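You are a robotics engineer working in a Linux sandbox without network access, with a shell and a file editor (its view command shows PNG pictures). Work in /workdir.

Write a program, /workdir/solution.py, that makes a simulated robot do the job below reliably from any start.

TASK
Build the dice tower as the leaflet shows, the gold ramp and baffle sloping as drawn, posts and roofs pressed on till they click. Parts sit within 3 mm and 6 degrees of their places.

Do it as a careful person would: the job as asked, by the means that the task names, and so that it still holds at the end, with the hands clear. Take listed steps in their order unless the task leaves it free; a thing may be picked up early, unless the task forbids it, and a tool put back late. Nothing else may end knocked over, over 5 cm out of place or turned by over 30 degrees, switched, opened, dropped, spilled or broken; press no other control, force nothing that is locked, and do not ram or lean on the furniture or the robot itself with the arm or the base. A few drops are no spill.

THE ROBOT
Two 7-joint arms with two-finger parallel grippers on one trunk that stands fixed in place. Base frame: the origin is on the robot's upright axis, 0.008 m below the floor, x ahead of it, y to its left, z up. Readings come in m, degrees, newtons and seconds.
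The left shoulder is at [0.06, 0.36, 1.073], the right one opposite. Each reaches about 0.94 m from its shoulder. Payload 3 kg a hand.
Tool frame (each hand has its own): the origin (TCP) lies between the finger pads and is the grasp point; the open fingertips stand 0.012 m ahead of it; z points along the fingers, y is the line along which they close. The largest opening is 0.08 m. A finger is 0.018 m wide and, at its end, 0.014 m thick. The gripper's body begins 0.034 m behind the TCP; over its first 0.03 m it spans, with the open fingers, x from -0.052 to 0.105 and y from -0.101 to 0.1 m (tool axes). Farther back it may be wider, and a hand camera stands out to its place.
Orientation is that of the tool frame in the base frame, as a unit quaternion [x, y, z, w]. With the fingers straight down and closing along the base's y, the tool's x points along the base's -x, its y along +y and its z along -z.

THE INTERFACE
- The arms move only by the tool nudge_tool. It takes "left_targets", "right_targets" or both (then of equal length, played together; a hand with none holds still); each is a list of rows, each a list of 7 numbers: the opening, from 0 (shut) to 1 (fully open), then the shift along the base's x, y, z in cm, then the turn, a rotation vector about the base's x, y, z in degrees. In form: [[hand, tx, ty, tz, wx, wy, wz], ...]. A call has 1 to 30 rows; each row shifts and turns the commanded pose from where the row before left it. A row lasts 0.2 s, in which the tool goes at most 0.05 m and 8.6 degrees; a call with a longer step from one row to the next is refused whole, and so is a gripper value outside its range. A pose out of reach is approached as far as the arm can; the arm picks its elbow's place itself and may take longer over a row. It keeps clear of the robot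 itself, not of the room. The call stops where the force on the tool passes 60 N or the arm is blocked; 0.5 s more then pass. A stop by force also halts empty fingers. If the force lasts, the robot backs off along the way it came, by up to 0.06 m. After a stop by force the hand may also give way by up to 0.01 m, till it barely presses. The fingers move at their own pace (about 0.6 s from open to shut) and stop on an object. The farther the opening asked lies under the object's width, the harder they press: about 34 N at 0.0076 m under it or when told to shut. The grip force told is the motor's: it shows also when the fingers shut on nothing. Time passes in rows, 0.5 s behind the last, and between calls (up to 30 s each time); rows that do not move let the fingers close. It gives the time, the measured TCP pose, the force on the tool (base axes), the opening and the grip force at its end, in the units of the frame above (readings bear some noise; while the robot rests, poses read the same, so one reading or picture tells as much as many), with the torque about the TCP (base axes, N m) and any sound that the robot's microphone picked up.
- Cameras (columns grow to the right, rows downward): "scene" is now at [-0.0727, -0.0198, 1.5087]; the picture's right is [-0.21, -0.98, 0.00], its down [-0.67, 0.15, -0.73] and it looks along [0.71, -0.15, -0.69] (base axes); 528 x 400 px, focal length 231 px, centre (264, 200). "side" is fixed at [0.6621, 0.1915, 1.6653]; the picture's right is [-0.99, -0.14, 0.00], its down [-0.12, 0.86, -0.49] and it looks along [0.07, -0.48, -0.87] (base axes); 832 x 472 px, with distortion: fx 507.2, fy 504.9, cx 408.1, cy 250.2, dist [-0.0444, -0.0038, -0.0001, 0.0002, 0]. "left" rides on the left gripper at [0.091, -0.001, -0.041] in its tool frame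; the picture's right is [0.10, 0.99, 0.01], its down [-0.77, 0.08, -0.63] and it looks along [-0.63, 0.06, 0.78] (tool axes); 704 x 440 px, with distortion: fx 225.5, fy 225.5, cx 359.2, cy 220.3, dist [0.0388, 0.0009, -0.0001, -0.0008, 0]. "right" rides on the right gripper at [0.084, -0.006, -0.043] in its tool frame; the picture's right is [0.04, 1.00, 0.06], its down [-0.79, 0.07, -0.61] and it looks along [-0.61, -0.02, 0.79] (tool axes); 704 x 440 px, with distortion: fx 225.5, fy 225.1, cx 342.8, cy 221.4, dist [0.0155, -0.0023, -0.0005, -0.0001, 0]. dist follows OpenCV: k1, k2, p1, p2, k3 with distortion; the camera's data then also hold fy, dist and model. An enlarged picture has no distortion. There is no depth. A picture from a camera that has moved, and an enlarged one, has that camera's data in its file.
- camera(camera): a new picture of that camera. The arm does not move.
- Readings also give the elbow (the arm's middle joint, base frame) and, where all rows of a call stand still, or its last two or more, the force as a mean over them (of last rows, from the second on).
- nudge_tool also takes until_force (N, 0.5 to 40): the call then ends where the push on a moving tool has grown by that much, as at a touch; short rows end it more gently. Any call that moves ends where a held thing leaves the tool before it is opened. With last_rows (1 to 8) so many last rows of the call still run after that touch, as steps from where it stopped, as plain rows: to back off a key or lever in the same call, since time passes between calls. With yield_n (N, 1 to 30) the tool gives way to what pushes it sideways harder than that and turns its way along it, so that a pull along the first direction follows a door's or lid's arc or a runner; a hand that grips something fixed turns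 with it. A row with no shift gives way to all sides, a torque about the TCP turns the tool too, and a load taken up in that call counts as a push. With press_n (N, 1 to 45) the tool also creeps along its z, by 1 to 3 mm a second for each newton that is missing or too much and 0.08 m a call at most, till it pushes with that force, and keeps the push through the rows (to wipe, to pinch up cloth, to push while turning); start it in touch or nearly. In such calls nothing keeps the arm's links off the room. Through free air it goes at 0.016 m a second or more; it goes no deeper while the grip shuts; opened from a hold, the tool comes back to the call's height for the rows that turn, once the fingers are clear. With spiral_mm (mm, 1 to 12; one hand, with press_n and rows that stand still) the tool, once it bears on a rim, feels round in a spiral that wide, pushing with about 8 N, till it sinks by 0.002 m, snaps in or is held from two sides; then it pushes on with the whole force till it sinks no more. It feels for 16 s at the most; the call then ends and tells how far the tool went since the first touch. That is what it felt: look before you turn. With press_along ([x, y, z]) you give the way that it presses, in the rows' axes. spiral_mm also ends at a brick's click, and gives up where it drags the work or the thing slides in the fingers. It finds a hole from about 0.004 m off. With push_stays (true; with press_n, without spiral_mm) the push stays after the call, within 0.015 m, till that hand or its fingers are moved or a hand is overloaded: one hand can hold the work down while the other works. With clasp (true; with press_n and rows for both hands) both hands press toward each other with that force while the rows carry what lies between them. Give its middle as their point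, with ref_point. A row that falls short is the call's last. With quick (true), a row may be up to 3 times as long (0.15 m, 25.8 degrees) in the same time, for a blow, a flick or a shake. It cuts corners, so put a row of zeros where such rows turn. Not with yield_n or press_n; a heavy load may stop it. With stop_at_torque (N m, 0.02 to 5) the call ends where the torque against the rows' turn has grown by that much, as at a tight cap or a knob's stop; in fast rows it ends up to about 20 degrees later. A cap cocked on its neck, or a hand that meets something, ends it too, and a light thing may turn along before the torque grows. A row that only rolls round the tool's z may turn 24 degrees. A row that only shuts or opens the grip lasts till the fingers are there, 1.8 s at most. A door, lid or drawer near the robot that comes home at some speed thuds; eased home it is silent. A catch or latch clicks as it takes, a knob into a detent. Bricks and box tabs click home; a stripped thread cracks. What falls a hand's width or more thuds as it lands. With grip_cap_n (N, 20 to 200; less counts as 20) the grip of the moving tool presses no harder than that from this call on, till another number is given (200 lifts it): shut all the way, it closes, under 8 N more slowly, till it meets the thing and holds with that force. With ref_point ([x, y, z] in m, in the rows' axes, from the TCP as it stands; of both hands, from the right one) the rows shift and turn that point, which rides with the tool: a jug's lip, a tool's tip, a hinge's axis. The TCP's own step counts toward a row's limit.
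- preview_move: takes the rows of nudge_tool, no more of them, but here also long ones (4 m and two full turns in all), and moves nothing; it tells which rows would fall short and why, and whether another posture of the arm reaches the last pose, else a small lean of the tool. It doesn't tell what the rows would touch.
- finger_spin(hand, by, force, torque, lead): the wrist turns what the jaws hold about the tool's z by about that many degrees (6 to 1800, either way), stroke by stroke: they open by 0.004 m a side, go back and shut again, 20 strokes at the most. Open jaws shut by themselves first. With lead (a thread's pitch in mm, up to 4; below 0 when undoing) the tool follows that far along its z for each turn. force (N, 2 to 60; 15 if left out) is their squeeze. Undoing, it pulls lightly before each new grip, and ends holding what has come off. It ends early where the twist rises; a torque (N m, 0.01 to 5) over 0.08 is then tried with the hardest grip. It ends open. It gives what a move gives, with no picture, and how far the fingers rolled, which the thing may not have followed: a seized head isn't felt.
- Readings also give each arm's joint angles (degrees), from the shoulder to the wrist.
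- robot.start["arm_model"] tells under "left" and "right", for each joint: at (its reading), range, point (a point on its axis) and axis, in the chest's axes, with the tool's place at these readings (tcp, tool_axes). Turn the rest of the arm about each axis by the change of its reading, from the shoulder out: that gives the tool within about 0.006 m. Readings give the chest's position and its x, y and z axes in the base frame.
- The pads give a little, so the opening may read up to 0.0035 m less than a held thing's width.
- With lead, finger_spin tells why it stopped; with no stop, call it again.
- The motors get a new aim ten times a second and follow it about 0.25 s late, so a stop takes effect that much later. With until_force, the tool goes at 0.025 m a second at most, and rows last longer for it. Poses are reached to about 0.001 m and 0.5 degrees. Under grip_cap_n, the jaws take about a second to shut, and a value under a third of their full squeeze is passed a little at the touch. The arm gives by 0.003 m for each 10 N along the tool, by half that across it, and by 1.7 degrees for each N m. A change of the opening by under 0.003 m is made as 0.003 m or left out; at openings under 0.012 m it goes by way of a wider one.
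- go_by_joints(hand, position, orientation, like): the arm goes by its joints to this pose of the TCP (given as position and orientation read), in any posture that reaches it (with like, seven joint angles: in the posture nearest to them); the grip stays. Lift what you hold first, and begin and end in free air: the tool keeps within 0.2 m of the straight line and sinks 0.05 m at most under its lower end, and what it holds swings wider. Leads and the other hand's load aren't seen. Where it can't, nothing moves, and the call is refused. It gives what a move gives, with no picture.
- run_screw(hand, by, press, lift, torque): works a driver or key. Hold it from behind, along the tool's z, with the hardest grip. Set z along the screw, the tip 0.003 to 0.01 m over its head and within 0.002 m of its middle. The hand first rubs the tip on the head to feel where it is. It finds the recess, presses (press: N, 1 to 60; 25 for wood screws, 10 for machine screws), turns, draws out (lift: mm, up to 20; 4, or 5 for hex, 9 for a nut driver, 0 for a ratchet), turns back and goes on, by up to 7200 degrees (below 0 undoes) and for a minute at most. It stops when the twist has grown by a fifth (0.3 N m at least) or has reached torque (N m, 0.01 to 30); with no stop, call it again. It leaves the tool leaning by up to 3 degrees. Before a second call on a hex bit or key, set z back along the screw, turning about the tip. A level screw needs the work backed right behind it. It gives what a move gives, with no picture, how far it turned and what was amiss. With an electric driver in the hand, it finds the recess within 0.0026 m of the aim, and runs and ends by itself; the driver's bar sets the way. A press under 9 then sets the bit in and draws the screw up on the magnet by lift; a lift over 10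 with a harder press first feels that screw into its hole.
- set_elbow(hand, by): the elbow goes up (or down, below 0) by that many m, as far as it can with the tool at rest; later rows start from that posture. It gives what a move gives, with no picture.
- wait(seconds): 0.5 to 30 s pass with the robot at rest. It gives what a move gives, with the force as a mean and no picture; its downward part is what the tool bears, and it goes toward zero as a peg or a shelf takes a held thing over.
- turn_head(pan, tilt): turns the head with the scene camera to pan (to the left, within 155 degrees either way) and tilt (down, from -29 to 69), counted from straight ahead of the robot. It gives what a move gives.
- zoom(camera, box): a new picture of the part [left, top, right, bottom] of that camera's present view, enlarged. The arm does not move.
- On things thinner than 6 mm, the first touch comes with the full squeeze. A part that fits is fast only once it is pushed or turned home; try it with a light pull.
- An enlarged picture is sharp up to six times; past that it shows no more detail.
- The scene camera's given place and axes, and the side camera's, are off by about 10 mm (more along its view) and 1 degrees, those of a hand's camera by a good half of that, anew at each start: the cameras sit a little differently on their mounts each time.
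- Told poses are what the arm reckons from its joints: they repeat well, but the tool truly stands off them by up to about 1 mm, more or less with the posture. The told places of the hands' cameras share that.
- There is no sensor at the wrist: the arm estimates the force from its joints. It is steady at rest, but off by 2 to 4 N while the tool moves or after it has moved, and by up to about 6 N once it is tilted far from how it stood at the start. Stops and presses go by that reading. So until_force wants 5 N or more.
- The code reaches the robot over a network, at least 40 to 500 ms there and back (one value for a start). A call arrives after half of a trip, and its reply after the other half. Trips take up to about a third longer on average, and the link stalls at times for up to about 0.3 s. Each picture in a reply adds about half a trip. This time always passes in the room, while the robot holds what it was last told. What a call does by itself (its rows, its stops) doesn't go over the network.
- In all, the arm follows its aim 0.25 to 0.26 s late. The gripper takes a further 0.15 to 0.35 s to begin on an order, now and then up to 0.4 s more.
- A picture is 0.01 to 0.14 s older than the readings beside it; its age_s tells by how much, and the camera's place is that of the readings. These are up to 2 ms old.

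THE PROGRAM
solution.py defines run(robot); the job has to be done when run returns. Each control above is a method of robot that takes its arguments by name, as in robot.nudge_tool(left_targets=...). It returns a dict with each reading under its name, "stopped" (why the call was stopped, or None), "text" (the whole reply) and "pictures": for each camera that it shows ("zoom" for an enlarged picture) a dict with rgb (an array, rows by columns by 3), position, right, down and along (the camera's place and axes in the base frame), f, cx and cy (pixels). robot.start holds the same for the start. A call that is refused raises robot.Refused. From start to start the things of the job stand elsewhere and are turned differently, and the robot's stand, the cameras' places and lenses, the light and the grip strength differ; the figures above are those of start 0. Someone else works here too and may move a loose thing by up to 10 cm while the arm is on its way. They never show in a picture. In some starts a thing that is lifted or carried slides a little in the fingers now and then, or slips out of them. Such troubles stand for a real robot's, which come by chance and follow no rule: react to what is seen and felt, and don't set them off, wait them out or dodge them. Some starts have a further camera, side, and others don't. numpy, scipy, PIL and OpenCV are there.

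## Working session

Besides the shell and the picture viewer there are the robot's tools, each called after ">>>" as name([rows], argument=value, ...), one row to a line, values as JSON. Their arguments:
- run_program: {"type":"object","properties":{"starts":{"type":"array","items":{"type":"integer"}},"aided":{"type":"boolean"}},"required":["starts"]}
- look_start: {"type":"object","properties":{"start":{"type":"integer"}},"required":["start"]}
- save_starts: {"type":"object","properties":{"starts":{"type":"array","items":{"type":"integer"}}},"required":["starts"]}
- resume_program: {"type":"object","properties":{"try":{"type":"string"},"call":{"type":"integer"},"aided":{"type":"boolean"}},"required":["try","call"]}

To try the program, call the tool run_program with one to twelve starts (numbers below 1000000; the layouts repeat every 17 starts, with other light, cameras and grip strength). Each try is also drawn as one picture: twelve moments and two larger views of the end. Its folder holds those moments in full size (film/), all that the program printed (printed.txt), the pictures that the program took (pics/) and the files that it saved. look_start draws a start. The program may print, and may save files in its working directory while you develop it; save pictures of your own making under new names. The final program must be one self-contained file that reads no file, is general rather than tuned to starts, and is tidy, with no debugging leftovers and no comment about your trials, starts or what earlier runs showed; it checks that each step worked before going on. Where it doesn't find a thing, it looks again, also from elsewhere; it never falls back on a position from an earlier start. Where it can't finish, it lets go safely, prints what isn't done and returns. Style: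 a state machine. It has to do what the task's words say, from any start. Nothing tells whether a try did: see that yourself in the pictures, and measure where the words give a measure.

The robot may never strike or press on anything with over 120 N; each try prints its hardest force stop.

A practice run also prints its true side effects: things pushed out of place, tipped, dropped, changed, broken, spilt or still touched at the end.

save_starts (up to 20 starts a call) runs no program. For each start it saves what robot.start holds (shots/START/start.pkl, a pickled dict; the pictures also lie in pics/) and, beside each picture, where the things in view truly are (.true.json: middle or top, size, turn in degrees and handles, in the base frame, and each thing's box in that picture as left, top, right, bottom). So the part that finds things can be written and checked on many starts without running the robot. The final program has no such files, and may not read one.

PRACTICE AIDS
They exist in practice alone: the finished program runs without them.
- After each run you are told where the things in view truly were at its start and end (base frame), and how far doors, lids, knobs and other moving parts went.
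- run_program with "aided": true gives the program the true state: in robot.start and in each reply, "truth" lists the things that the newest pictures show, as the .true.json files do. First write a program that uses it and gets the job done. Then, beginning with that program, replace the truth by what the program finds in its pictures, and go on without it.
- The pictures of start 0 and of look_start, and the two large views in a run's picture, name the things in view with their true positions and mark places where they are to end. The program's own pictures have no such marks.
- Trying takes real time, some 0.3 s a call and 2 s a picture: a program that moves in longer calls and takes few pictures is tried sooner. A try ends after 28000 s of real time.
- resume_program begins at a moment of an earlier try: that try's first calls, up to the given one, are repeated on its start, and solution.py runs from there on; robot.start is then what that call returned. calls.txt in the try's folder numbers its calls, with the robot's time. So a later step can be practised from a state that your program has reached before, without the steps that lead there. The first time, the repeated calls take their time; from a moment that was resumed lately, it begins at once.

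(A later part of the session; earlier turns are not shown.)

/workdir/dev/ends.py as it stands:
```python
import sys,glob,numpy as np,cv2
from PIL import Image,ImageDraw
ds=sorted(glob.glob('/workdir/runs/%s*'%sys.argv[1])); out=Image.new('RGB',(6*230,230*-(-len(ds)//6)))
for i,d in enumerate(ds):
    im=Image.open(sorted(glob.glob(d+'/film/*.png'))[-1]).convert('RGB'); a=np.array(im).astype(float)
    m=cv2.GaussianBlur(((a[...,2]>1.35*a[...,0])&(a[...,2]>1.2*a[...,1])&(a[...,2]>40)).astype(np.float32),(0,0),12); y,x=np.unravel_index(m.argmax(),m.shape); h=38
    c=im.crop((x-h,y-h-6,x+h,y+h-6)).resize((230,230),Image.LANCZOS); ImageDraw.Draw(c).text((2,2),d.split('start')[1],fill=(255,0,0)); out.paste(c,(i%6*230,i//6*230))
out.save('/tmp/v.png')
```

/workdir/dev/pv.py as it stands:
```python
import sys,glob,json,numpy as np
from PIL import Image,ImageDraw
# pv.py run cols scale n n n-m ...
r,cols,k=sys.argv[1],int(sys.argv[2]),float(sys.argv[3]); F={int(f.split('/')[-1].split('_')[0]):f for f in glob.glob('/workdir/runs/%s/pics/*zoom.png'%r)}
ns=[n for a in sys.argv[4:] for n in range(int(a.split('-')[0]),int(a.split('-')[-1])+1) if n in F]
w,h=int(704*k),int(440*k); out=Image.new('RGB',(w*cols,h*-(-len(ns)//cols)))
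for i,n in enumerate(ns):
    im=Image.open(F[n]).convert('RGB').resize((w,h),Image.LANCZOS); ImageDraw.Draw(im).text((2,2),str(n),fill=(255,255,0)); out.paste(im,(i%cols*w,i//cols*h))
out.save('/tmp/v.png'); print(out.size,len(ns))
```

>>> run_program(starts=[4000,4001,4002,4003,4004,4005,4006,4007,4008,4009,4010,4011])

```text
start 4000: the program ran to its end; ended at 1232 s after 626 calls; force stops 0; side effects: none; picture: runs/046_start4000/film.png
truly, at the start (base frame, m): tower courtyard middle [0.741, -0.26, 0.764], turned -90.0 degrees; dice ramp middle [0.885, 0.114, 0.765], turned -77.0 degrees; gate wall middle [0.79, -0.5, 0.777], turned -98.0 degrees; window wall middle [0.814, -0.029, 0.777], turned 82.0 degrees; plain wall middle [0.707, -0.488, 0.777], turned 82.0 degrees; window wall middle [0.856, -0.034, 0.777], turned -98.0 degrees; plain wall middle [0.665, -0.482, 0.777], turned 82.0 degrees; window wall middle [0.749, -0.494, 0.777], turned -98.0 degrees; plain wall middle [0.772, -0.023, 0.777], turned 82.0 degrees; window wall middle [0.73, -0.017, 0.777], turned -98.0 degrees; dice baffle middle [0.782, 0.118, 0.764], turned -103.0 degrees; battlement crown middle [0.642, -0.658, 0.759], turned -137.0 degrees; grooved post middle [0.717, -0.116, 0.815], turned -98.0 degrees; grooved post middle [0.758, -0.122, 0.815], turned -98.0 degrees; grooved post middle [0.8, -0.128, 0.815], turned -98.0 degrees; grooved post middle [0.842, -0.133, 0.815], turned -98.0 degrees
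truly, at the end (base frame, m): tower courtyard middle [0.603, -0.179, 0.764], turned -8.0 degrees; dice ramp middle [0.609, -0.137, 0.776], turned -8.0 degrees; gate wall middle [0.604, -0.172, 0.789], turned 172.0 degrees; window wall middle [0.646, -0.141, 0.841], turned 82.0 degrees; plain wall middle [0.614, -0.1, 0.789], turned -8.0 degrees; window wall middle [0.614, -0.101, 0.841], turned -8.0 degrees; plain wall middle [0.646, -0.142, 0.789], turned 82.0 degrees; window wall middle [0.604, -0.173, 0.841], turned 172.0 degrees; plain wall middle [0.573, -0.132, 0.789], turned 82.0 degrees; window wall middle [0.573, -0.132, 0.841], turned -98.0 degrees; dice baffle middle [0.609, -0.136, 0.827], turned -8.0 degrees; battlement crown middle [0.609, -0.137, 0.875], turned -98.0 degrees; grooved post middle [0.65, -0.105, 0.817], turned -98.0 degrees; grooved post middle [0.64, -0.178, 0.817], turned -8.0 degrees; grooved post middle [0.578, -0.095, 0.817], turned -8.0 degrees; grooved post middle [0.568, -0.168, 0.817], turned -8.0 degrees

start 4001: the program ran to its end; ended at 1583 s after 702 calls; force stops 0; side effects: none; picture: runs/046_start4001/film.png
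truly, at the start (base frame, m): tower courtyard middle [0.728, -0.226, 0.761], turned -96.0 degrees; dice ramp middle [0.844, 0.102, 0.762], turned -86.0 degrees; gate wall middle [0.816, 0.019, 0.775], turned -96.0 degrees; window wall middle [0.73, 0.028, 0.775], turned -96.0 degrees; plain wall middle [0.771, -0.449, 0.775], turned 84.0 degrees; window wall middle [0.728, -0.444, 0.775], turned -96.0 degrees; plain wall middle [0.684, -0.44, 0.775], turned -96.0 degrees; window wall middle [0.86, 0.015, 0.775], turned 84.0 degrees; plain wall middle [0.814, -0.453, 0.775], turned 84.0 degrees; window wall middle [0.773, 0.023, 0.775], turned 84.0 degrees; dice baffle middle [0.73, 0.2, 0.761], turned -107.0 degrees; battlement crown middle [0.799, -0.568, 0.756], turned -115.0 degrees; grooved post middle [0.72, -0.072, 0.814], turned -96.0 degrees; grooved post middle [0.763, -0.076, 0.814], turned -96.0 degrees; grooved post middle [0.807, -0.08, 0.814], turned -96.0 degrees; grooved post middle [0.85, -0.085, 0.814], turned -96.0 degrees
truly, at the end (base frame, m): tower courtyard middle [0.619, -0.055, 0.761], turned 176.0 degrees; dice ramp middle [0.616, -0.1, 0.774], turned 176.0 degrees; gate wall middle [0.619, -0.062, 0.787], turned 176.0 degrees; window wall middle [0.619, -0.062, 0.841], turned -4.0 degrees; plain wall middle [0.613, -0.136, 0.787], turned -4.0 degrees; window wall middle [0.613, -0.136, 0.841], turned 176.0 degrees; plain wall middle [0.578, -0.096, 0.787], turned -94.0 degrees; window wall middle [0.579, -0.096, 0.841], turned 86.0 degrees; plain wall middle [0.654, -0.102, 0.787], turned 86.0 degrees; window wall middle [0.654, -0.102, 0.841], turned 86.0 degrees; dice baffle middle [0.616, -0.099, 0.827], turned 176.0 degrees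; battlement crown middle [0.616, -0.099, 0.876], turned -94.0 degrees; grooved post middle [0.581, -0.059, 0.816], turned -4.0 degrees; grooved post middle [0.576, -0.134, 0.816], turned -4.0 degrees; grooved post middle [0.656, -0.064, 0.816], turned -4.0 degrees; grooved post middle [0.651, -0.139, 0.816], turned -4.0 degrees

start 4002: the program ran to its end; ended at 1219 s after 594 calls; force stops 0; side effects: none; picture: runs/046_start4002/film.png
truly, at the start (base frame, m): tower courtyard middle [0.67, -0.286, 0.754], turned -117.0 degrees; dice ramp middle [0.848, -0.03, 0.755], turned -107.0 degrees; gate wall middle [0.709, -0.077, 0.768], turned -102.0 degrees; window wall middle [0.61, -0.536, 0.768], turned -102.0 degrees; plain wall middle [0.789, -0.094, 0.768], turned -102.0 degrees; window wall middle [0.69, -0.554, 0.768], turned 78.0 degrees; plain wall middle [0.65, -0.545, 0.768], turned -102.0 degrees; window wall middle [0.749, -0.086, 0.768], turned 78.0 degrees; plain wall middle [0.829, -0.103, 0.768], turned -102.0 degrees; window wall middle [0.73, -0.562, 0.768], turned -102.0 degrees; dice baffle middle [0.641, 0.036, 0.754], turned -108.0 degrees; battlement crown middle [0.744, -0.659, 0.749], turned -74.0 degrees; grooved post middle [0.688, -0.175, 0.804], turned -102.0 degrees; grooved post middle [0.728, -0.183, 0.804], turned -102.0 degrees; grooved post middle [0.768, -0.192, 0.804], turned -102.0 degrees; grooved post middle [0.808, -0.201, 0.804], turned -102.0 degrees
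truly, at the end (base frame, m): tower courtyard middle [0.674, -0.287, 0.754], turned -116.0 degrees; dice ramp middle [0.712, -0.306, 0.767], turned -116.0 degrees; gate wall middle [0.681, -0.291, 0.779], turned -117.0 degrees; window wall middle [0.68, -0.29, 0.829], turned -116.0 degrees; plain wall middle [0.728, -0.274, 0.779], turned 154.0 degrees; window wall middle [0.728, -0.275, 0.829], turned -26.0 degrees; plain wall middle [0.697, -0.338, 0.779], turned 154.0 degrees; window wall middle [0.696, -0.338, 0.829], turned -26.0 degrees; plain wall middle [0.743, -0.322, 0.779], turned -116.0 degrees; window wall middle [0.744, -0.322, 0.829], turned -116.0 degrees; dice baffle middle [0.712, -0.306, 0.816], turned -116.0 degrees; battlement crown middle [0.712, -0.306, 0.862], turned -116.0 degrees; grooved post middle [0.665, -0.322, 0.806], turned -117.0 degrees; grooved post middle [0.696, -0.259, 0.806], turned -26.0 degrees; grooved post middle [0.759, -0.29, 0.806], turned -26.0 degrees; grooved post middle [0.728, -0.354, 0.806], turned -116.0 degrees

start 4003: the program ran to its end; ended at 1154 s after 638 calls; force stops 0; side effects: none; picture: runs/046_start4003/film.png
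truly, at the start (base frame, m): tower courtyard middle [0.738, -0.174, 0.746], turned -99.0 degrees; dice ramp middle [0.892, 0.23, 0.747], turned -44.0 degrees; gate wall middle [0.809, -0.423, 0.759], turned -93.0 degrees; window wall middle [0.793, 0.048, 0.759], turned 87.0 degrees; plain wall middle [0.75, 0.051, 0.759], turned -93.0 degrees; window wall middle [0.835, 0.046, 0.759], turned -93.0 degrees; plain wall middle [0.682, -0.416, 0.759], turned 87.0 degrees; window wall middle [0.766, -0.421, 0.759], turned -93.0 degrees; plain wall middle [0.708, 0.053, 0.759], turned 87.0 degrees; window wall middle [0.724, -0.419, 0.759], turned 87.0 degrees; dice baffle middle [0.692, 0.186, 0.746], turned -51.0 degrees; battlement crown middle [0.854, -0.527, 0.74], turned -72.0 degrees; grooved post middle [0.702, -0.047, 0.797], turned -93.0 degrees; grooved post middle [0.745, -0.049, 0.797], turned -93.0 degrees; grooved post middle [0.787, -0.052, 0.797], turned -93.0 degrees; grooved post middle [0.829, -0.054, 0.797], turned -93.0 degrees
truly, at the end (base frame, m): tower courtyard middle [0.598, -0.086, 0.746], turned 180.0 degrees; dice ramp middle [0.598, -0.129, 0.758], turned 180.0 degrees; gate wall middle [0.598, -0.093, 0.771], turned 180.0 degrees; window wall middle [0.635, -0.129, 0.823], turned 90.0 degrees; plain wall middle [0.561, -0.129, 0.771], turned -91.0 degrees; window wall middle [0.598, -0.092, 0.823], turned 180.0 degrees; plain wall middle [0.598, -0.165, 0.771], turned 0.0 degrees; window wall middle [0.598, -0.166, 0.823], turned 179.0 degrees; plain wall middle [0.635, -0.13, 0.771], turned 89.0 degrees; window wall middle [0.561, -0.129, 0.823], turned 90.0 degrees; dice baffle middle [0.598, -0.128, 0.809], turned 180.0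 degrees; battlement crown middle [0.597, -0.13, 0.857], turned -90.0 degrees; grooved post middle [0.635, -0.093, 0.799], turned 0.0 degrees; grooved post middle [0.561, -0.166, 0.799], turned 0.0 degrees; grooved post middle [0.561, -0.092, 0.799], turned 0.0 degrees; grooved post middle [0.634, -0.166, 0.799], turned 0.0 degrees

start 4004: the program ran to its end; ended at 1137 s after 640 calls; force stops 0; side effects: none; picture: runs/046_start4004/film.png
truly, at the start (base frame, m): tower courtyard middle [0.789, -0.15, 0.751], turned -62.0 degrees; dice ramp middle [0.833, 0.278, 0.752], turned -81.0 degrees; gate wall middle [0.756, -0.371, 0.765], turned -89.0 degrees; window wall middle [0.712, -0.371, 0.765], turned -89.0 degrees; plain wall middle [0.752, 0.099, 0.765], turned -89.0 degrees; window wall middle [0.708, 0.099, 0.765], turned -89.0 degrees; plain wall middle [0.796, 0.1, 0.765], turned -89.0 degrees; window wall middle [0.8, -0.37, 0.765], turned -89.0 degrees; plain wall middle [0.84, 0.1, 0.765], turned -89.0 degrees; window wall middle [0.844, -0.37, 0.765], turned -89.0 degrees; dice baffle middle [0.686, 0.217, 0.751], turned -116.0 degrees; battlement crown middle [0.813, -0.528, 0.745], turned -39.0 degrees; grooved post middle [0.709, -0.001, 0.804], turned -89.0 degrees; grooved post middle [0.753, -0.001, 0.804], turned -89.0 degrees; grooved post middle [0.797, 0.0, 0.804], turned -89.0 degrees; grooved post middle [0.841, 0.0, 0.804], turned -89.0 degrees
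truly, at the end (base frame, m): tower courtyard middle [0.612, -0.04, 0.751], turned 178.0 degrees; dice ramp middle [0.61, -0.085, 0.764], turned 178.0 degrees; gate wall middle [0.612, -0.047, 0.777], turned 178.0 degrees; window wall middle [0.612, -0.046, 0.831], turned 178.0 degrees; plain wall middle [0.609, -0.123, 0.777], turned -2.0 degrees; window wall middle [0.649, -0.086, 0.831], turned -93.0 degrees; plain wall middle [0.649, -0.087, 0.777], turned -92.0 degrees; window wall middle [0.573, -0.083, 0.831], turned -93.0 degrees; plain wall middle [0.572, -0.083, 0.777], turned 88.0 degrees; window wall middle [0.609, -0.123, 0.831], turned 177.0 degrees; dice baffle middle [0.61, -0.085, 0.817], turned 178.0 degrees; battlement crown middle [0.611, -0.085, 0.866], turned -2.0 degrees; grooved post middle [0.571, -0.121, 0.806], turned -2.0 degrees; grooved post middle [0.574, -0.045, 0.806], turned 177.0 degrees; grooved post middle [0.65, -0.048, 0.806], turned -2.0 degrees; grooved post middle [0.647, -0.124, 0.806], turned -92.0 degrees

start 4005: the program ran to its end; ended at 1478 s after 685 calls; force stops 0; side effects: none; picture: runs/046_start4005/film.png
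truly, at the start (base frame, m): tower courtyard middle [0.729, -0.05, 0.752], turned -83.0 degrees; dice ramp middle [0.943, 0.299, 0.753], turned -127.0 degrees; gate wall middle [0.748, 0.16, 0.765], turned -84.0 degrees; window wall middle [0.789, 0.164, 0.765], turned -84.0 degrees; plain wall middle [0.707, 0.156, 0.765], turned -84.0 degrees; window wall middle [0.794, -0.308, 0.765], turned -84.0 degrees; plain wall middle [0.83, 0.168, 0.765], turned -84.0 degrees; window wall middle [0.835, -0.304, 0.765], turned -84.0 degrees; plain wall middle [0.753, -0.312, 0.765], turned -84.0 degrees; window wall middle [0.876, -0.3, 0.765], turned -84.0 degrees; dice baffle middle [0.644, 0.322, 0.752], turned -51.0 degrees; battlement crown middle [0.823, -0.439, 0.747], turned -105.0 degrees; grooved post middle [0.717, 0.056, 0.802], turned -84.0 degrees; grooved post middle [0.758, 0.06, 0.802], turned -84.0 degrees; grooved post middle [0.799, 0.064, 0.802], turned -84.0 degrees; grooved post middle [0.84, 0.068, 0.802], turned -84.0 degrees
truly, at the end (base frame, m): tower courtyard middle [0.621, -0.069, 0.752], turned 7.0 degrees; dice ramp middle [0.616, -0.028, 0.764], turned 7.0 degrees; gate wall middle [0.62, -0.063, 0.776], turned 7.0 degrees; window wall middle [0.651, -0.023, 0.827], turned -83.0 degrees; plain wall middle [0.65, -0.023, 0.776], turned -83.0 degrees; window wall middle [0.62, -0.063, 0.827], turned -173.0 degrees; plain wall middle [0.58, -0.032, 0.776], turned -83.0 degrees; window wall middle [0.58, -0.032, 0.827], turned -83.0 degrees; plain wall middle [0.611, 0.007, 0.776], turned -173.0 degrees; window wall middle [0.611, 0.008, 0.827], turned 7.0 degrees; dice baffle middle [0.616, -0.027, 0.813], turned 7.0 degrees; battlement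 crown middle [0.616, -0.028, 0.86], turned -83.0 degrees; grooved post middle [0.655, -0.058, 0.804], turned -173.0 degrees; grooved post middle [0.646, 0.012, 0.804], turned -173.0 degrees; grooved post middle [0.576, 0.003, 0.804], turned -173.0 degrees; grooved post middle [0.585, -0.067, 0.804], turned -173.0 degrees

start 4006: the program ran to its end; ended at 1297 s after 658 calls; force stops 0; side effects: none; picture: runs/046_start4006/film.png
truly, at the start (base frame, m): tower courtyard middle [0.754, -0.109, 0.76], turned -65.0 degrees; dice ramp middle [0.874, -0.228, 0.761], turned -114.0 degrees; gate wall middle [0.851, -0.365, 0.773], turned -89.0 degrees; window wall middle [0.726, -0.368, 0.773], turned -89.0 degrees; plain wall middle [0.757, 0.103, 0.773], turned -89.0 degrees; window wall middle [0.768, -0.367, 0.773], turned -89.0 degrees; plain wall middle [0.799, 0.104, 0.773], turned -89.0 degrees; window wall middle [0.84, 0.105, 0.773], turned -89.0 degrees; plain wall middle [0.715, 0.102, 0.773], turned -89.0 degrees; window wall middle [0.809, -0.366, 0.773], turned -89.0 degrees; dice baffle middle [0.652, 0.246, 0.76], turned -65.0 degrees; battlement crown middle [0.81, -0.53, 0.755], turned -115.0 degrees; grooved post middle [0.718, 0.002, 0.811], turned -89.0 degrees; grooved post middle [0.759, 0.003, 0.811], turned -89.0 degrees; grooved post middle [0.801, 0.004, 0.811], turned -89.0 degrees; grooved post middle [0.843, 0.005, 0.811], turned -89.0 degrees
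truly, at the end (base frame, m): tower courtyard middle [0.616, 0.04, 0.76], turned 2.0 degrees; dice ramp middle [0.614, 0.083, 0.772], turned 2.0 degrees; gate wall middle [0.616, 0.047, 0.785], turned -178.0 degrees; window wall middle [0.616, 0.046, 0.836], turned -178.0 degrees; plain wall middle [0.65, 0.084, 0.785], turned 92.0 degrees; window wall middle [0.65, 0.084, 0.836], turned -88.0 degrees; plain wall middle [0.578, 0.081, 0.785], turned -87.0 degrees; window wall middle [0.613, 0.119, 0.836], turned -178.0 degrees; plain wall middle [0.613, 0.119, 0.785], turned 2.0 degrees; window wall middle [0.578, 0.081, 0.836], turned -88.0 degrees; dice baffle middle [0.614, 0.083, 0.823], turned 3.0 degrees; battlement crown middle [0.614, 0.082, 0.869], turned -88.0 degrees; grooved post middle [0.577, 0.117, 0.813], turned 2.0 degrees; grooved post middle [0.58, 0.045, 0.813], turned -178.0 degrees; grooved post middle [0.652, 0.048, 0.813], turned -178.0 degrees; grooved post middle [0.648, 0.12, 0.813], turned -178.0 degrees

start 4007: the program ran to its end; ended at 1717 s after 725 calls; force stops 0; side effects: none; picture: runs/046_start4007/film.png
truly, at the start (base frame, m): tower courtyard middle [0.827, -0.161, 0.749], turned -83.0 degrees; dice ramp middle [0.912, 0.165, 0.75], turned -76.0 degrees; gate wall middle [0.791, -0.403, 0.762], turned -91.0 degrees; window wall middle [0.708, -0.401, 0.762], turned -91.0 degrees; plain wall middle [0.833, -0.404, 0.762], turned 89.0 degrees; window wall middle [0.75, -0.402, 0.762], turned -91.0 degrees; plain wall middle [0.761, 0.068, 0.762], turned -91.0 degrees; window wall middle [0.844, 0.066, 0.762], turned -91.0 degrees; plain wall middle [0.72, 0.069, 0.762], turned -91.0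 degrees; window wall middle [0.803, 0.067, 0.762], turned 89.0 degrees; dice baffle middle [0.72, 0.21, 0.749], turned -129.0 degrees; battlement crown middle [0.63, -0.522, 0.744], turned -96.0 degrees; grooved post middle [0.717, -0.031, 0.799], turned -91.0 degrees; grooved post middle [0.759, -0.032, 0.799], turned -91.0 degrees; grooved post middle [0.8, -0.033, 0.799], turned -91.0 degrees; grooved post middle [0.842, -0.034, 0.799], turned -91.0 degrees
truly, at the end (base frame, m): tower courtyard middle [0.613, -0.058, 0.749], turned 180.0 degrees; dice ramp middle [0.613, -0.1, 0.761], turned 180.0 degrees; gate wall middle [0.613, -0.064, 0.773], turned 180.0 degrees; window wall middle [0.577, -0.1, 0.824], turned -90.0 degrees; plain wall middle [0.613, -0.136, 0.773], turned 0.0 degrees; window wall middle [0.613, -0.136, 0.824], turned -180.0 degrees; plain wall middle [0.649, -0.1, 0.773], turned -90.0 degrees; window wall middle [0.613, -0.064, 0.824], turned -180.0 degrees; plain wall middle [0.577, -0.1, 0.773], turned -90.0 degrees; window wall middle [0.649, -0.1, 0.824], turned 90.0 degrees; dice baffle middle [0.613, -0.101, 0.811], turned -180.0 degrees; battlement crown middle [0.613, -0.1, 0.858], turned 0.0 degrees; grooved post middle [0.577, -0.136, 0.801], turned 0.0 degrees; grooved post middle [0.577, -0.064, 0.801], turned 0.0 degrees; grooved post middle [0.649, -0.064, 0.801], turned 0.0 degrees; grooved post middle [0.649, -0.136, 0.801], turned 0.0 degrees

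start 4008: the simulator could not run this start; take another

start 4009: the program ran to its end; ended at 1223 s after 635 calls; force stops 0; side effects: none; picture: runs/046_start4009/film.png
truly, at the start (base frame, m): tower courtyard middle [0.784, -0.204, 0.751], turned -78.0 degrees; dice ramp middle [0.784, 0.087, 0.752], turned -53.0 degrees; gate wall middle [0.847, -0.004, 0.764], turned 84.0 degrees; window wall middle [0.671, -0.458, 0.764], turned -96.0 degrees; plain wall middle [0.797, -0.472, 0.764], turned 84.0 degrees; window wall middle [0.713, -0.463, 0.764], turned -96.0 degrees; plain wall middle [0.755, -0.467, 0.764], turned 84.0 degrees; window wall middle [0.805, 0.0, 0.764], turned 84.0 degrees; plain wall middle [0.721, 0.009, 0.764], turned 84.0 degrees; window wall middle [0.763, 0.005, 0.764], turned 84.0 degrees; dice baffle middle [0.647, 0.121, 0.751], turned -87.0 degrees; battlement crown middle [0.704, -0.589, 0.746], turned -116.0 degrees; grooved post middle [0.71, -0.09, 0.802], turned -96.0 degrees; grooved post middle [0.752, -0.095, 0.802], turned -96.0 degrees; grooved post middle [0.794, -0.099, 0.802], turned -96.0 degrees; grooved post middle [0.836, -0.104, 0.802], turned -96.0 degrees
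truly, at the end (base frame, m): tower courtyard middle [0.601, -0.175, 0.751], turned -4.0 degrees; dice ramp middle [0.604, -0.132, 0.763], turned -4.0 degrees; gate wall middle [0.601, -0.168, 0.776], turned -4.0 degrees; window wall middle [0.601, -0.168, 0.828], turned 176.0 degrees; plain wall middle [0.606, -0.096, 0.776], turned -4.0 degrees; window wall middle [0.64, -0.135, 0.828], turned -94.0 degrees; plain wall middle [0.641, -0.135, 0.776], turned 86.0 degrees; window wall middle [0.607, -0.096, 0.828], turned -4.0 degrees; plain wall middle [0.567, -0.13, 0.776], turned 86.0 degrees; window wall middle [0.568, -0.13, 0.828], turned 86.0 degrees; dice baffle middle [0.604, -0.132, 0.814], turned -4.0 degrees; battlement crown middle [0.604, -0.132, 0.862], turned -94.0 degrees; grooved post middle [0.643, -0.098, 0.804], turned -94.0 degrees; grooved post middle [0.565, -0.166, 0.804], turned -4.0 degrees; grooved post middle [0.57, -0.093, 0.804], turned -4.0 degrees; grooved post middle [0.638, -0.171, 0.804], turned -4.0 degrees

start 4010: the program ran to its end; ended at 2139 s after 871 calls; force stops 0; side effects: none; picture: runs/046_start4010/film.png
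truly, at the start (base frame, m): tower courtyard middle [0.824, -0.145, 0.764], turned -125.0 degrees; dice ramp middle [0.888, 0.175, 0.765], turned -70.0 degrees; gate wall middle [0.865, 0.081, 0.778], turned -91.0 degrees; window wall middle [0.728, -0.387, 0.778], turned -91.0 degrees; plain wall middle [0.779, 0.082, 0.778], turned -91.0 degrees; window wall middle [0.771, -0.388, 0.778], turned -91.0 degrees; plain wall middle [0.822, 0.081, 0.778], turned -91.0 degrees; window wall middle [0.736, 0.083, 0.778], turned 89.0 degrees; plain wall middle [0.814, -0.389, 0.778], turned 89.0 degrees; window wall middle [0.857, -0.389, 0.778], turned -91.0 degrees; dice baffle middle [0.695, 0.194, 0.764], turned -77.0 degrees; battlement crown middle [0.696, -0.53, 0.758], turned -91.0 degrees; grooved post middle [0.734, -0.017, 0.816], turned -91.0 degrees; grooved post middle [0.777, -0.018, 0.816], turned -91.0 degrees; grooved post middle [0.82, -0.019, 0.816], turned -91.0 degrees; grooved post middle [0.863, -0.019, 0.816], turned -91.0 degrees
truly, at the end (base frame, m): tower courtyard middle [0.64, -0.009, 0.764], turned 176.0 degrees; dice ramp middle [0.637, -0.053, 0.777], turned 175.0 degrees; gate wall middle [0.64, -0.015, 0.789], turned -4.0 degrees; window wall middle [0.6, -0.05, 0.842], turned -94.0 degrees; plain wall middle [0.674, -0.056, 0.789], turned -94.0 degrees; window wall middle [0.635, -0.09, 0.842], turned 176.0 degrees; plain wall middle [0.635, -0.09, 0.789], turned -4.0 degrees; window wall middle [0.64, -0.016, 0.842], turned 176.0 degrees; plain wall middle [0.6, -0.05, 0.789], turned 86.0 degrees; window wall middle [0.674, -0.055, 0.842], turned -94.0 degrees; dice baffle middle [0.637, -0.053, 0.828], turned 176.0 degrees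; battlement crown middle [0.637, -0.053, 0.877], turned -4.0 degrees; grooved post middle [0.603, -0.013, 0.818], turned -4.0 degrees; grooved post middle [0.677, -0.019, 0.818], turned -4.0 degrees; grooved post middle [0.597, -0.087, 0.818], turned 176.0 degrees; grooved post middle [0.671, -0.093, 0.818], turned 86.0 degrees

start 4011: the program ran to its end; ended at 1286 s after 687 calls; force stops 0; side effects: none; picture: runs/046_start4011/film.png
truly, at the start (base frame, m): tower courtyard middle [0.716, -0.285, 0.76], turned -101.0 degrees; dice ramp middle [0.899, 0.089, 0.761], turned -83.0 degrees; gate wall middle [0.722, -0.055, 0.773], turned -100.0 degrees; window wall middle [0.637, -0.518, 0.773], turned -100.0 degrees; plain wall middle [0.762, -0.062, 0.773], turned -100.0 degrees; window wall middle [0.718, -0.532, 0.773], turned -100.0 degrees; plain wall middle [0.678, -0.525, 0.773], turned 80.0 degrees; window wall middle [0.802, -0.07, 0.773], turned 80.0 degrees; plain wall middle [0.758, -0.539, 0.773], turned 80.0 degrees; window wall middle [0.842, -0.077, 0.773], turned 80.0 degrees; dice baffle middle [0.722, 0.049, 0.76], turned -132.0 degrees; battlement crown middle [0.74, -0.69, 0.755], turned -78.0 degrees; grooved post middle [0.704, -0.154, 0.81], turned -100.0 degrees; grooved post middle [0.744, -0.161, 0.81], turned -100.0 degrees; grooved post middle [0.784, -0.168, 0.81], turned -100.0 degrees; grooved post middle [0.824, -0.175, 0.81], turned -100.0 degrees
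truly, at the end (base frame, m): tower courtyard middle [0.593, -0.14, 0.76], turned 170.0 degrees; dice ramp middle [0.585, -0.18, 0.772], turned 170.0 degrees; gate wall middle [0.592, -0.146, 0.784], turned 170.0 degrees; window wall middle [0.579, -0.215, 0.835], turned 170.0 degrees; plain wall middle [0.579, -0.215, 0.784], turned 170.0 degrees; window wall middle [0.62, -0.187, 0.835], turned -100.0 degrees; plain wall middle [0.551, -0.174, 0.784], turned 80.0 degrees; window wall middle [0.551, -0.175, 0.835], turned 80.0 degrees; plain wall middle [0.62, -0.187, 0.784], turned 80.0 degrees; window wall middle [0.592, -0.146, 0.834], turned 170.0 degrees; dice baffle middle [0.586, -0.18, 0.822], turned 169.0 degrees; battlement crown middle [0.585, -0.181, 0.867], turned -10.0 degrees; grooved post middle [0.544, -0.209, 0.812], turned -100.0 degrees; grooved post middle [0.626, -0.152, 0.812], turned -11.0 degrees; grooved post middle [0.614, -0.222, 0.812], turned -10.0 degrees; grooved post middle [0.557, -0.14, 0.812], turned -10.0 degrees
```

```bash
cd /workdir; for d in runs/046*; do echo "$d: $(ls $d | tr '\n' ' ') printed=[$(cat $d/printed.txt 2>/dev/null | head -c 300)]"; done; tail -3 runs/046_start4008/calls.txt; ls runs/046_start4008/pics | tail -3; ls runs/046_start4000/film; python3 -c "
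from PIL import Image; print(Image.open('runs/046_start4000/film.png').size)"
```

```text
runs/046_start4000: calls.txt film film.png pics printed.txt solution.py  printed=[]
runs/046_start4001: calls.txt film film.png pics printed.txt solution.py  printed=[]
runs/046_start4002: calls.txt film film.png pics printed.txt solution.py  printed=[]
runs/046_start4003: calls.txt film film.png pics printed.txt solution.py  printed=[]
runs/046_start4004: calls.txt film film.png pics printed.txt solution.py  printed=[]
runs/046_start4005: calls.txt film film.png pics printed.txt solution.py  printed=[]
runs/046_start4006: calls.txt film film.png pics printed.txt solution.py  printed=[]
runs/046_start4007: calls.txt film film.png pics printed.txt solution.py  printed=[]
runs/046_start4008: pics printed.txt solution.py  printed=[]
runs/046_start4009: calls.txt film film.png pics printed.txt solution.py  printed=[]
runs/046_start4010: calls.txt film film.png pics printed.txt solution.py  printed=[]
runs/046_start4011: calls.txt film film.png pics printed.txt solution.py  printed=[]
761_zoom.png
763_zoom.json
763_zoom.png
00_0s.png
01_24s.png
02_88s.png
03_139s.png
04_210s.png
05_299s.png
06_418s.png
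07_521s.png
08_649s.png
09_804s.png
10_1102s.png
11_1232s.png
(1280, 1000)tail: cannot open 'runs/046_start4008/calls.txt' for reading: No such file or directory
```

View /workdir/runs/046_start4010/film.png

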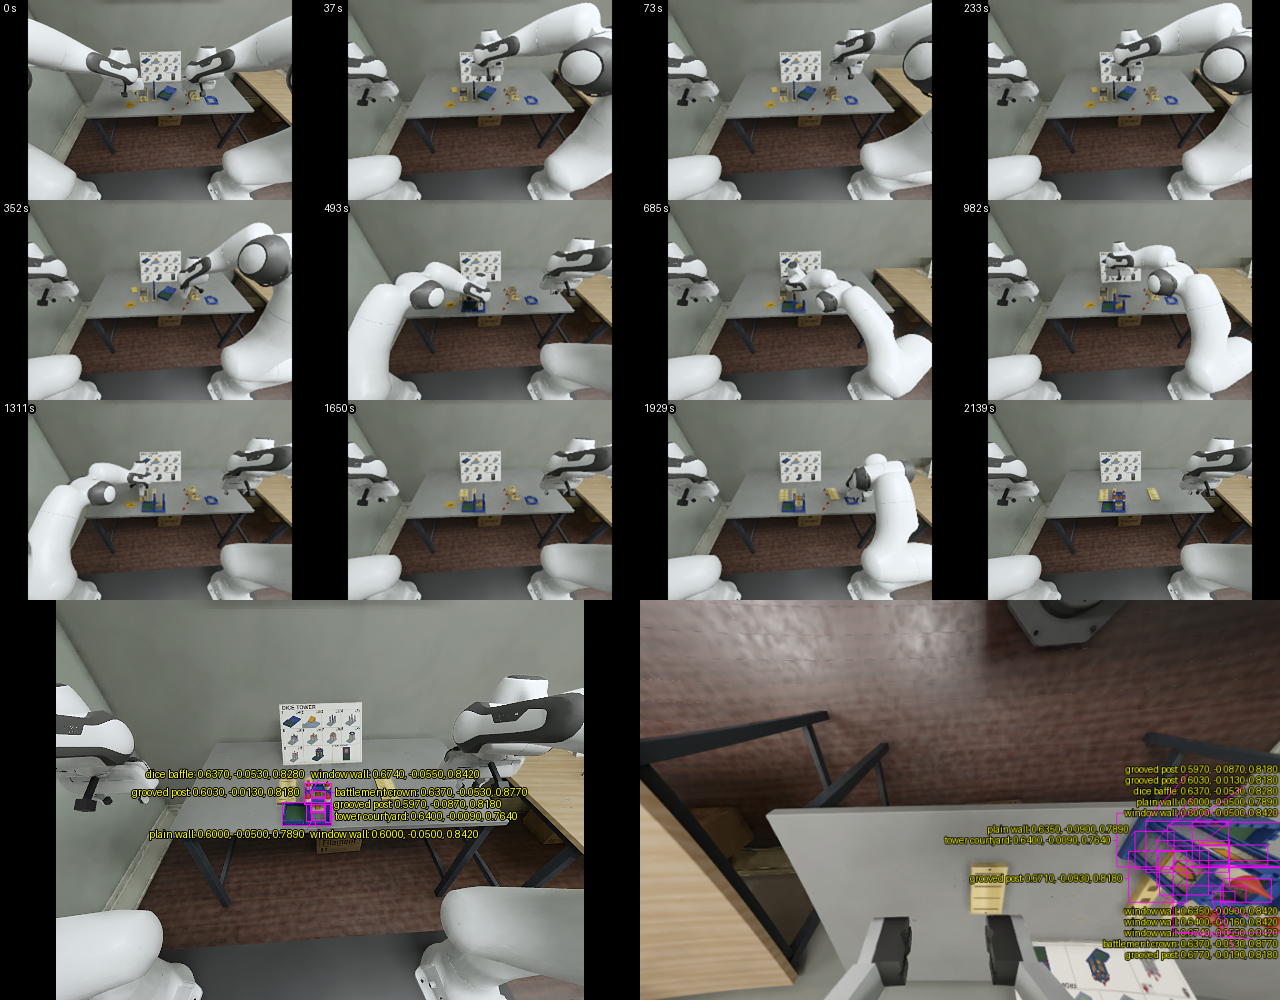

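```bash
cd /workdir && sed -i "s/^ds=sorted(glob.glob('\/workdir\/runs\/%s\*'%sys.argv\[1\]));/ds=[d for d in sorted(glob.glob('\/workdir\/runs\/%s*'%sys.argv[1])) if glob.glob(d+'\/film\/*')];/" dev/ends.py && python3 dev/ends.py 046 && cp /tmp/v.png /tmp/ends.png && python3 dev/pv.py 046_start4008 4 0.5 735-763; ls -l --time-style=full-iso runs/046_start4008/pics | tail -2; ls -l --time-style=full-iso runs/046_start4008/pics | sed -n 2p; ls -l --time-style=full-iso runs/046*/film.png | awk '{print $7,$9}'; dmesg 2>/dev/null | tail -3; for d in runs/046*; do ls $d/pics | tail -1; done | tr '\n' ' '
```

```text
(1408, 660) 12
-rw-r--r-- 1 agent agent    202 1970-01-01 00:00:00.000000000 +0000 763_zoom.json
-rw-r--r-- 1 agent agent 447909 1970-01-01 00:00:00.000000000 +0000 763_zoom.png
-rw-r--r-- 1 agent agent    280 1970-01-01 00:00:00.000000000 +0000 000_left.json
00:00:00.000000000 runs/046_start4000/film.png
00:00:00.000000000 runs/046_start4001/film.png
00:00:00.000000000 runs/046_start4002/film.png
00:00:00.000000000 runs/046_start4003/film.png
00:00:00.000000000 runs/046_start4004/film.png
00:00:00.000000000 runs/046_start4005/film.png
00:00:00.000000000 runs/046_start4006/film.png
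00:00:00.000000000 runs/046_start4007/film.png
00:00:00.000000000 runs/046_start4009/film.png
00:00:00.000000000 runs/046_start4010/film.png
00:00:00.000000000 runs/046_start4011/film.png
658_zoom.png 750_zoom.png 629_zoom.png 678_zoom.png 676_zoom.png 728_zoom.png 696_zoom.png 772_zoom.png 763_zoom.png 674_zoom.png 917_zoom.png 728_zoom.png 
```

View /tmp/ends.png

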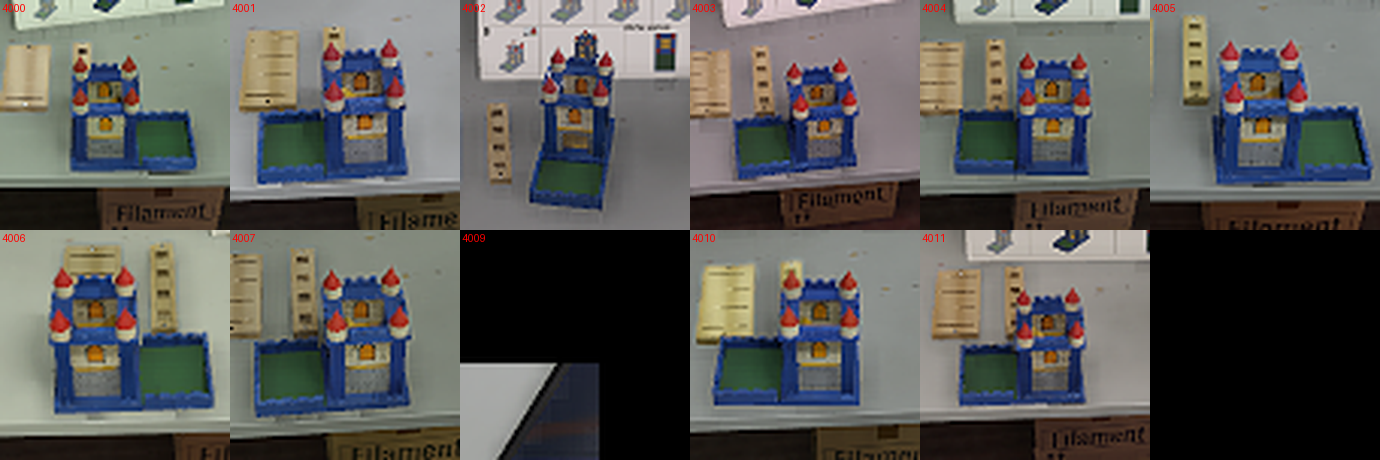

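View /tmp/v.png

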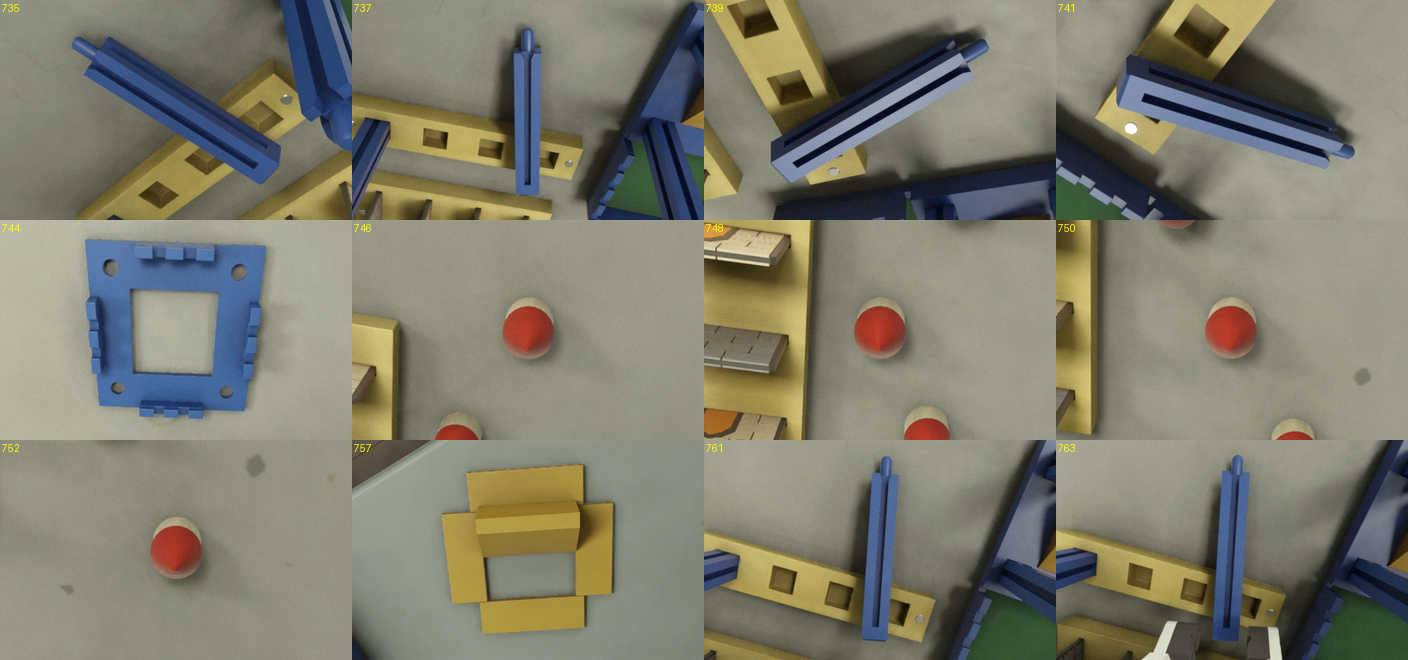

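```bash
cd /workdir && python3 dev/pv.py 046_start4008 12 0.18 85-420 && cp /tmp/v.png /tmp/v1.png && python3 dev/pv.py 046_start4008 12 0.18 421-763
```

```text
(1512, 711) 107
(1512, 790) 119
```

View /tmp/v1.png

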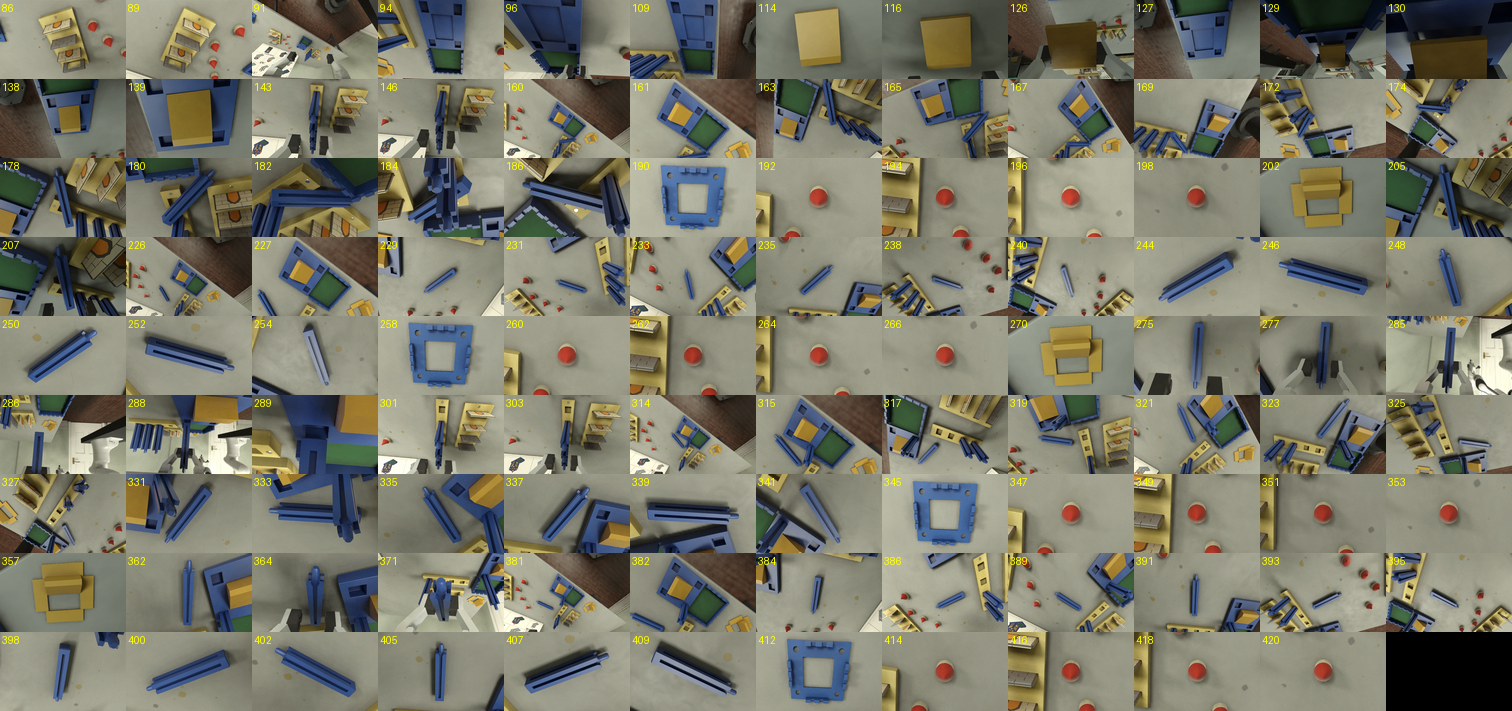

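View /tmp/v.png

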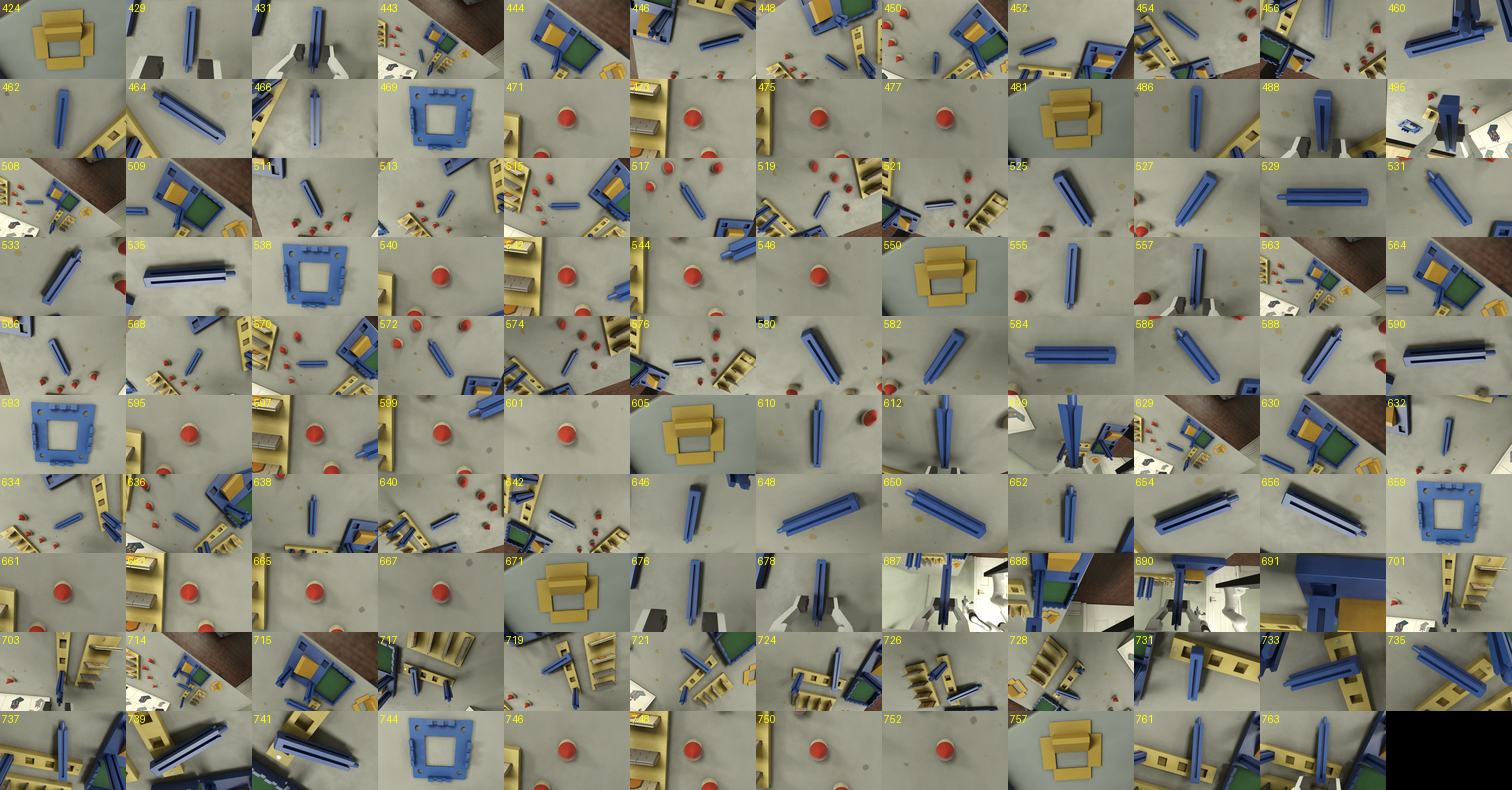

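```bash
cd /workdir && cmp solution.py /tmp/final_046.py && echo same && wc -l solution.py src/* && ls runs | tail -15 && ls runs/046_start4009 runs/046_start4009/film && ls runs/046_start4008
```

```text
same
  2507 solution.py
   224 src/10_geometry.py
   198 src/20_kit.py
   266 src/30_vision.py
   115 src/35_search.py
   204 src/40_arm.py
   151 src/50_table.py
   497 src/60_scout.py
   440 src/70_planner.py
   266 src/80_handling.py
   146 src/90_job.py
  5014 total
045_start3016
045_start3017
045_start3018
046_start4000
046_start4001
046_start4002
046_start4003
046_start4004
046_start4005
046_start4006
046_start4007
046_start4008
046_start4009
046_start4010
046_start4011
runs/046_start4009:
calls.txt
film
film.png
pics
printed.txt
solution.py

runs/046_start4009/film:
00_0s.png
01_32s.png
02_83s.png
03_127s.png
04_224s.png
05_282s.png
06_387s.png
07_477s.png
08_665s.png
09_944s.png
10_1050s.png
11_1223s.png
pics
printed.txt
solution.py
```

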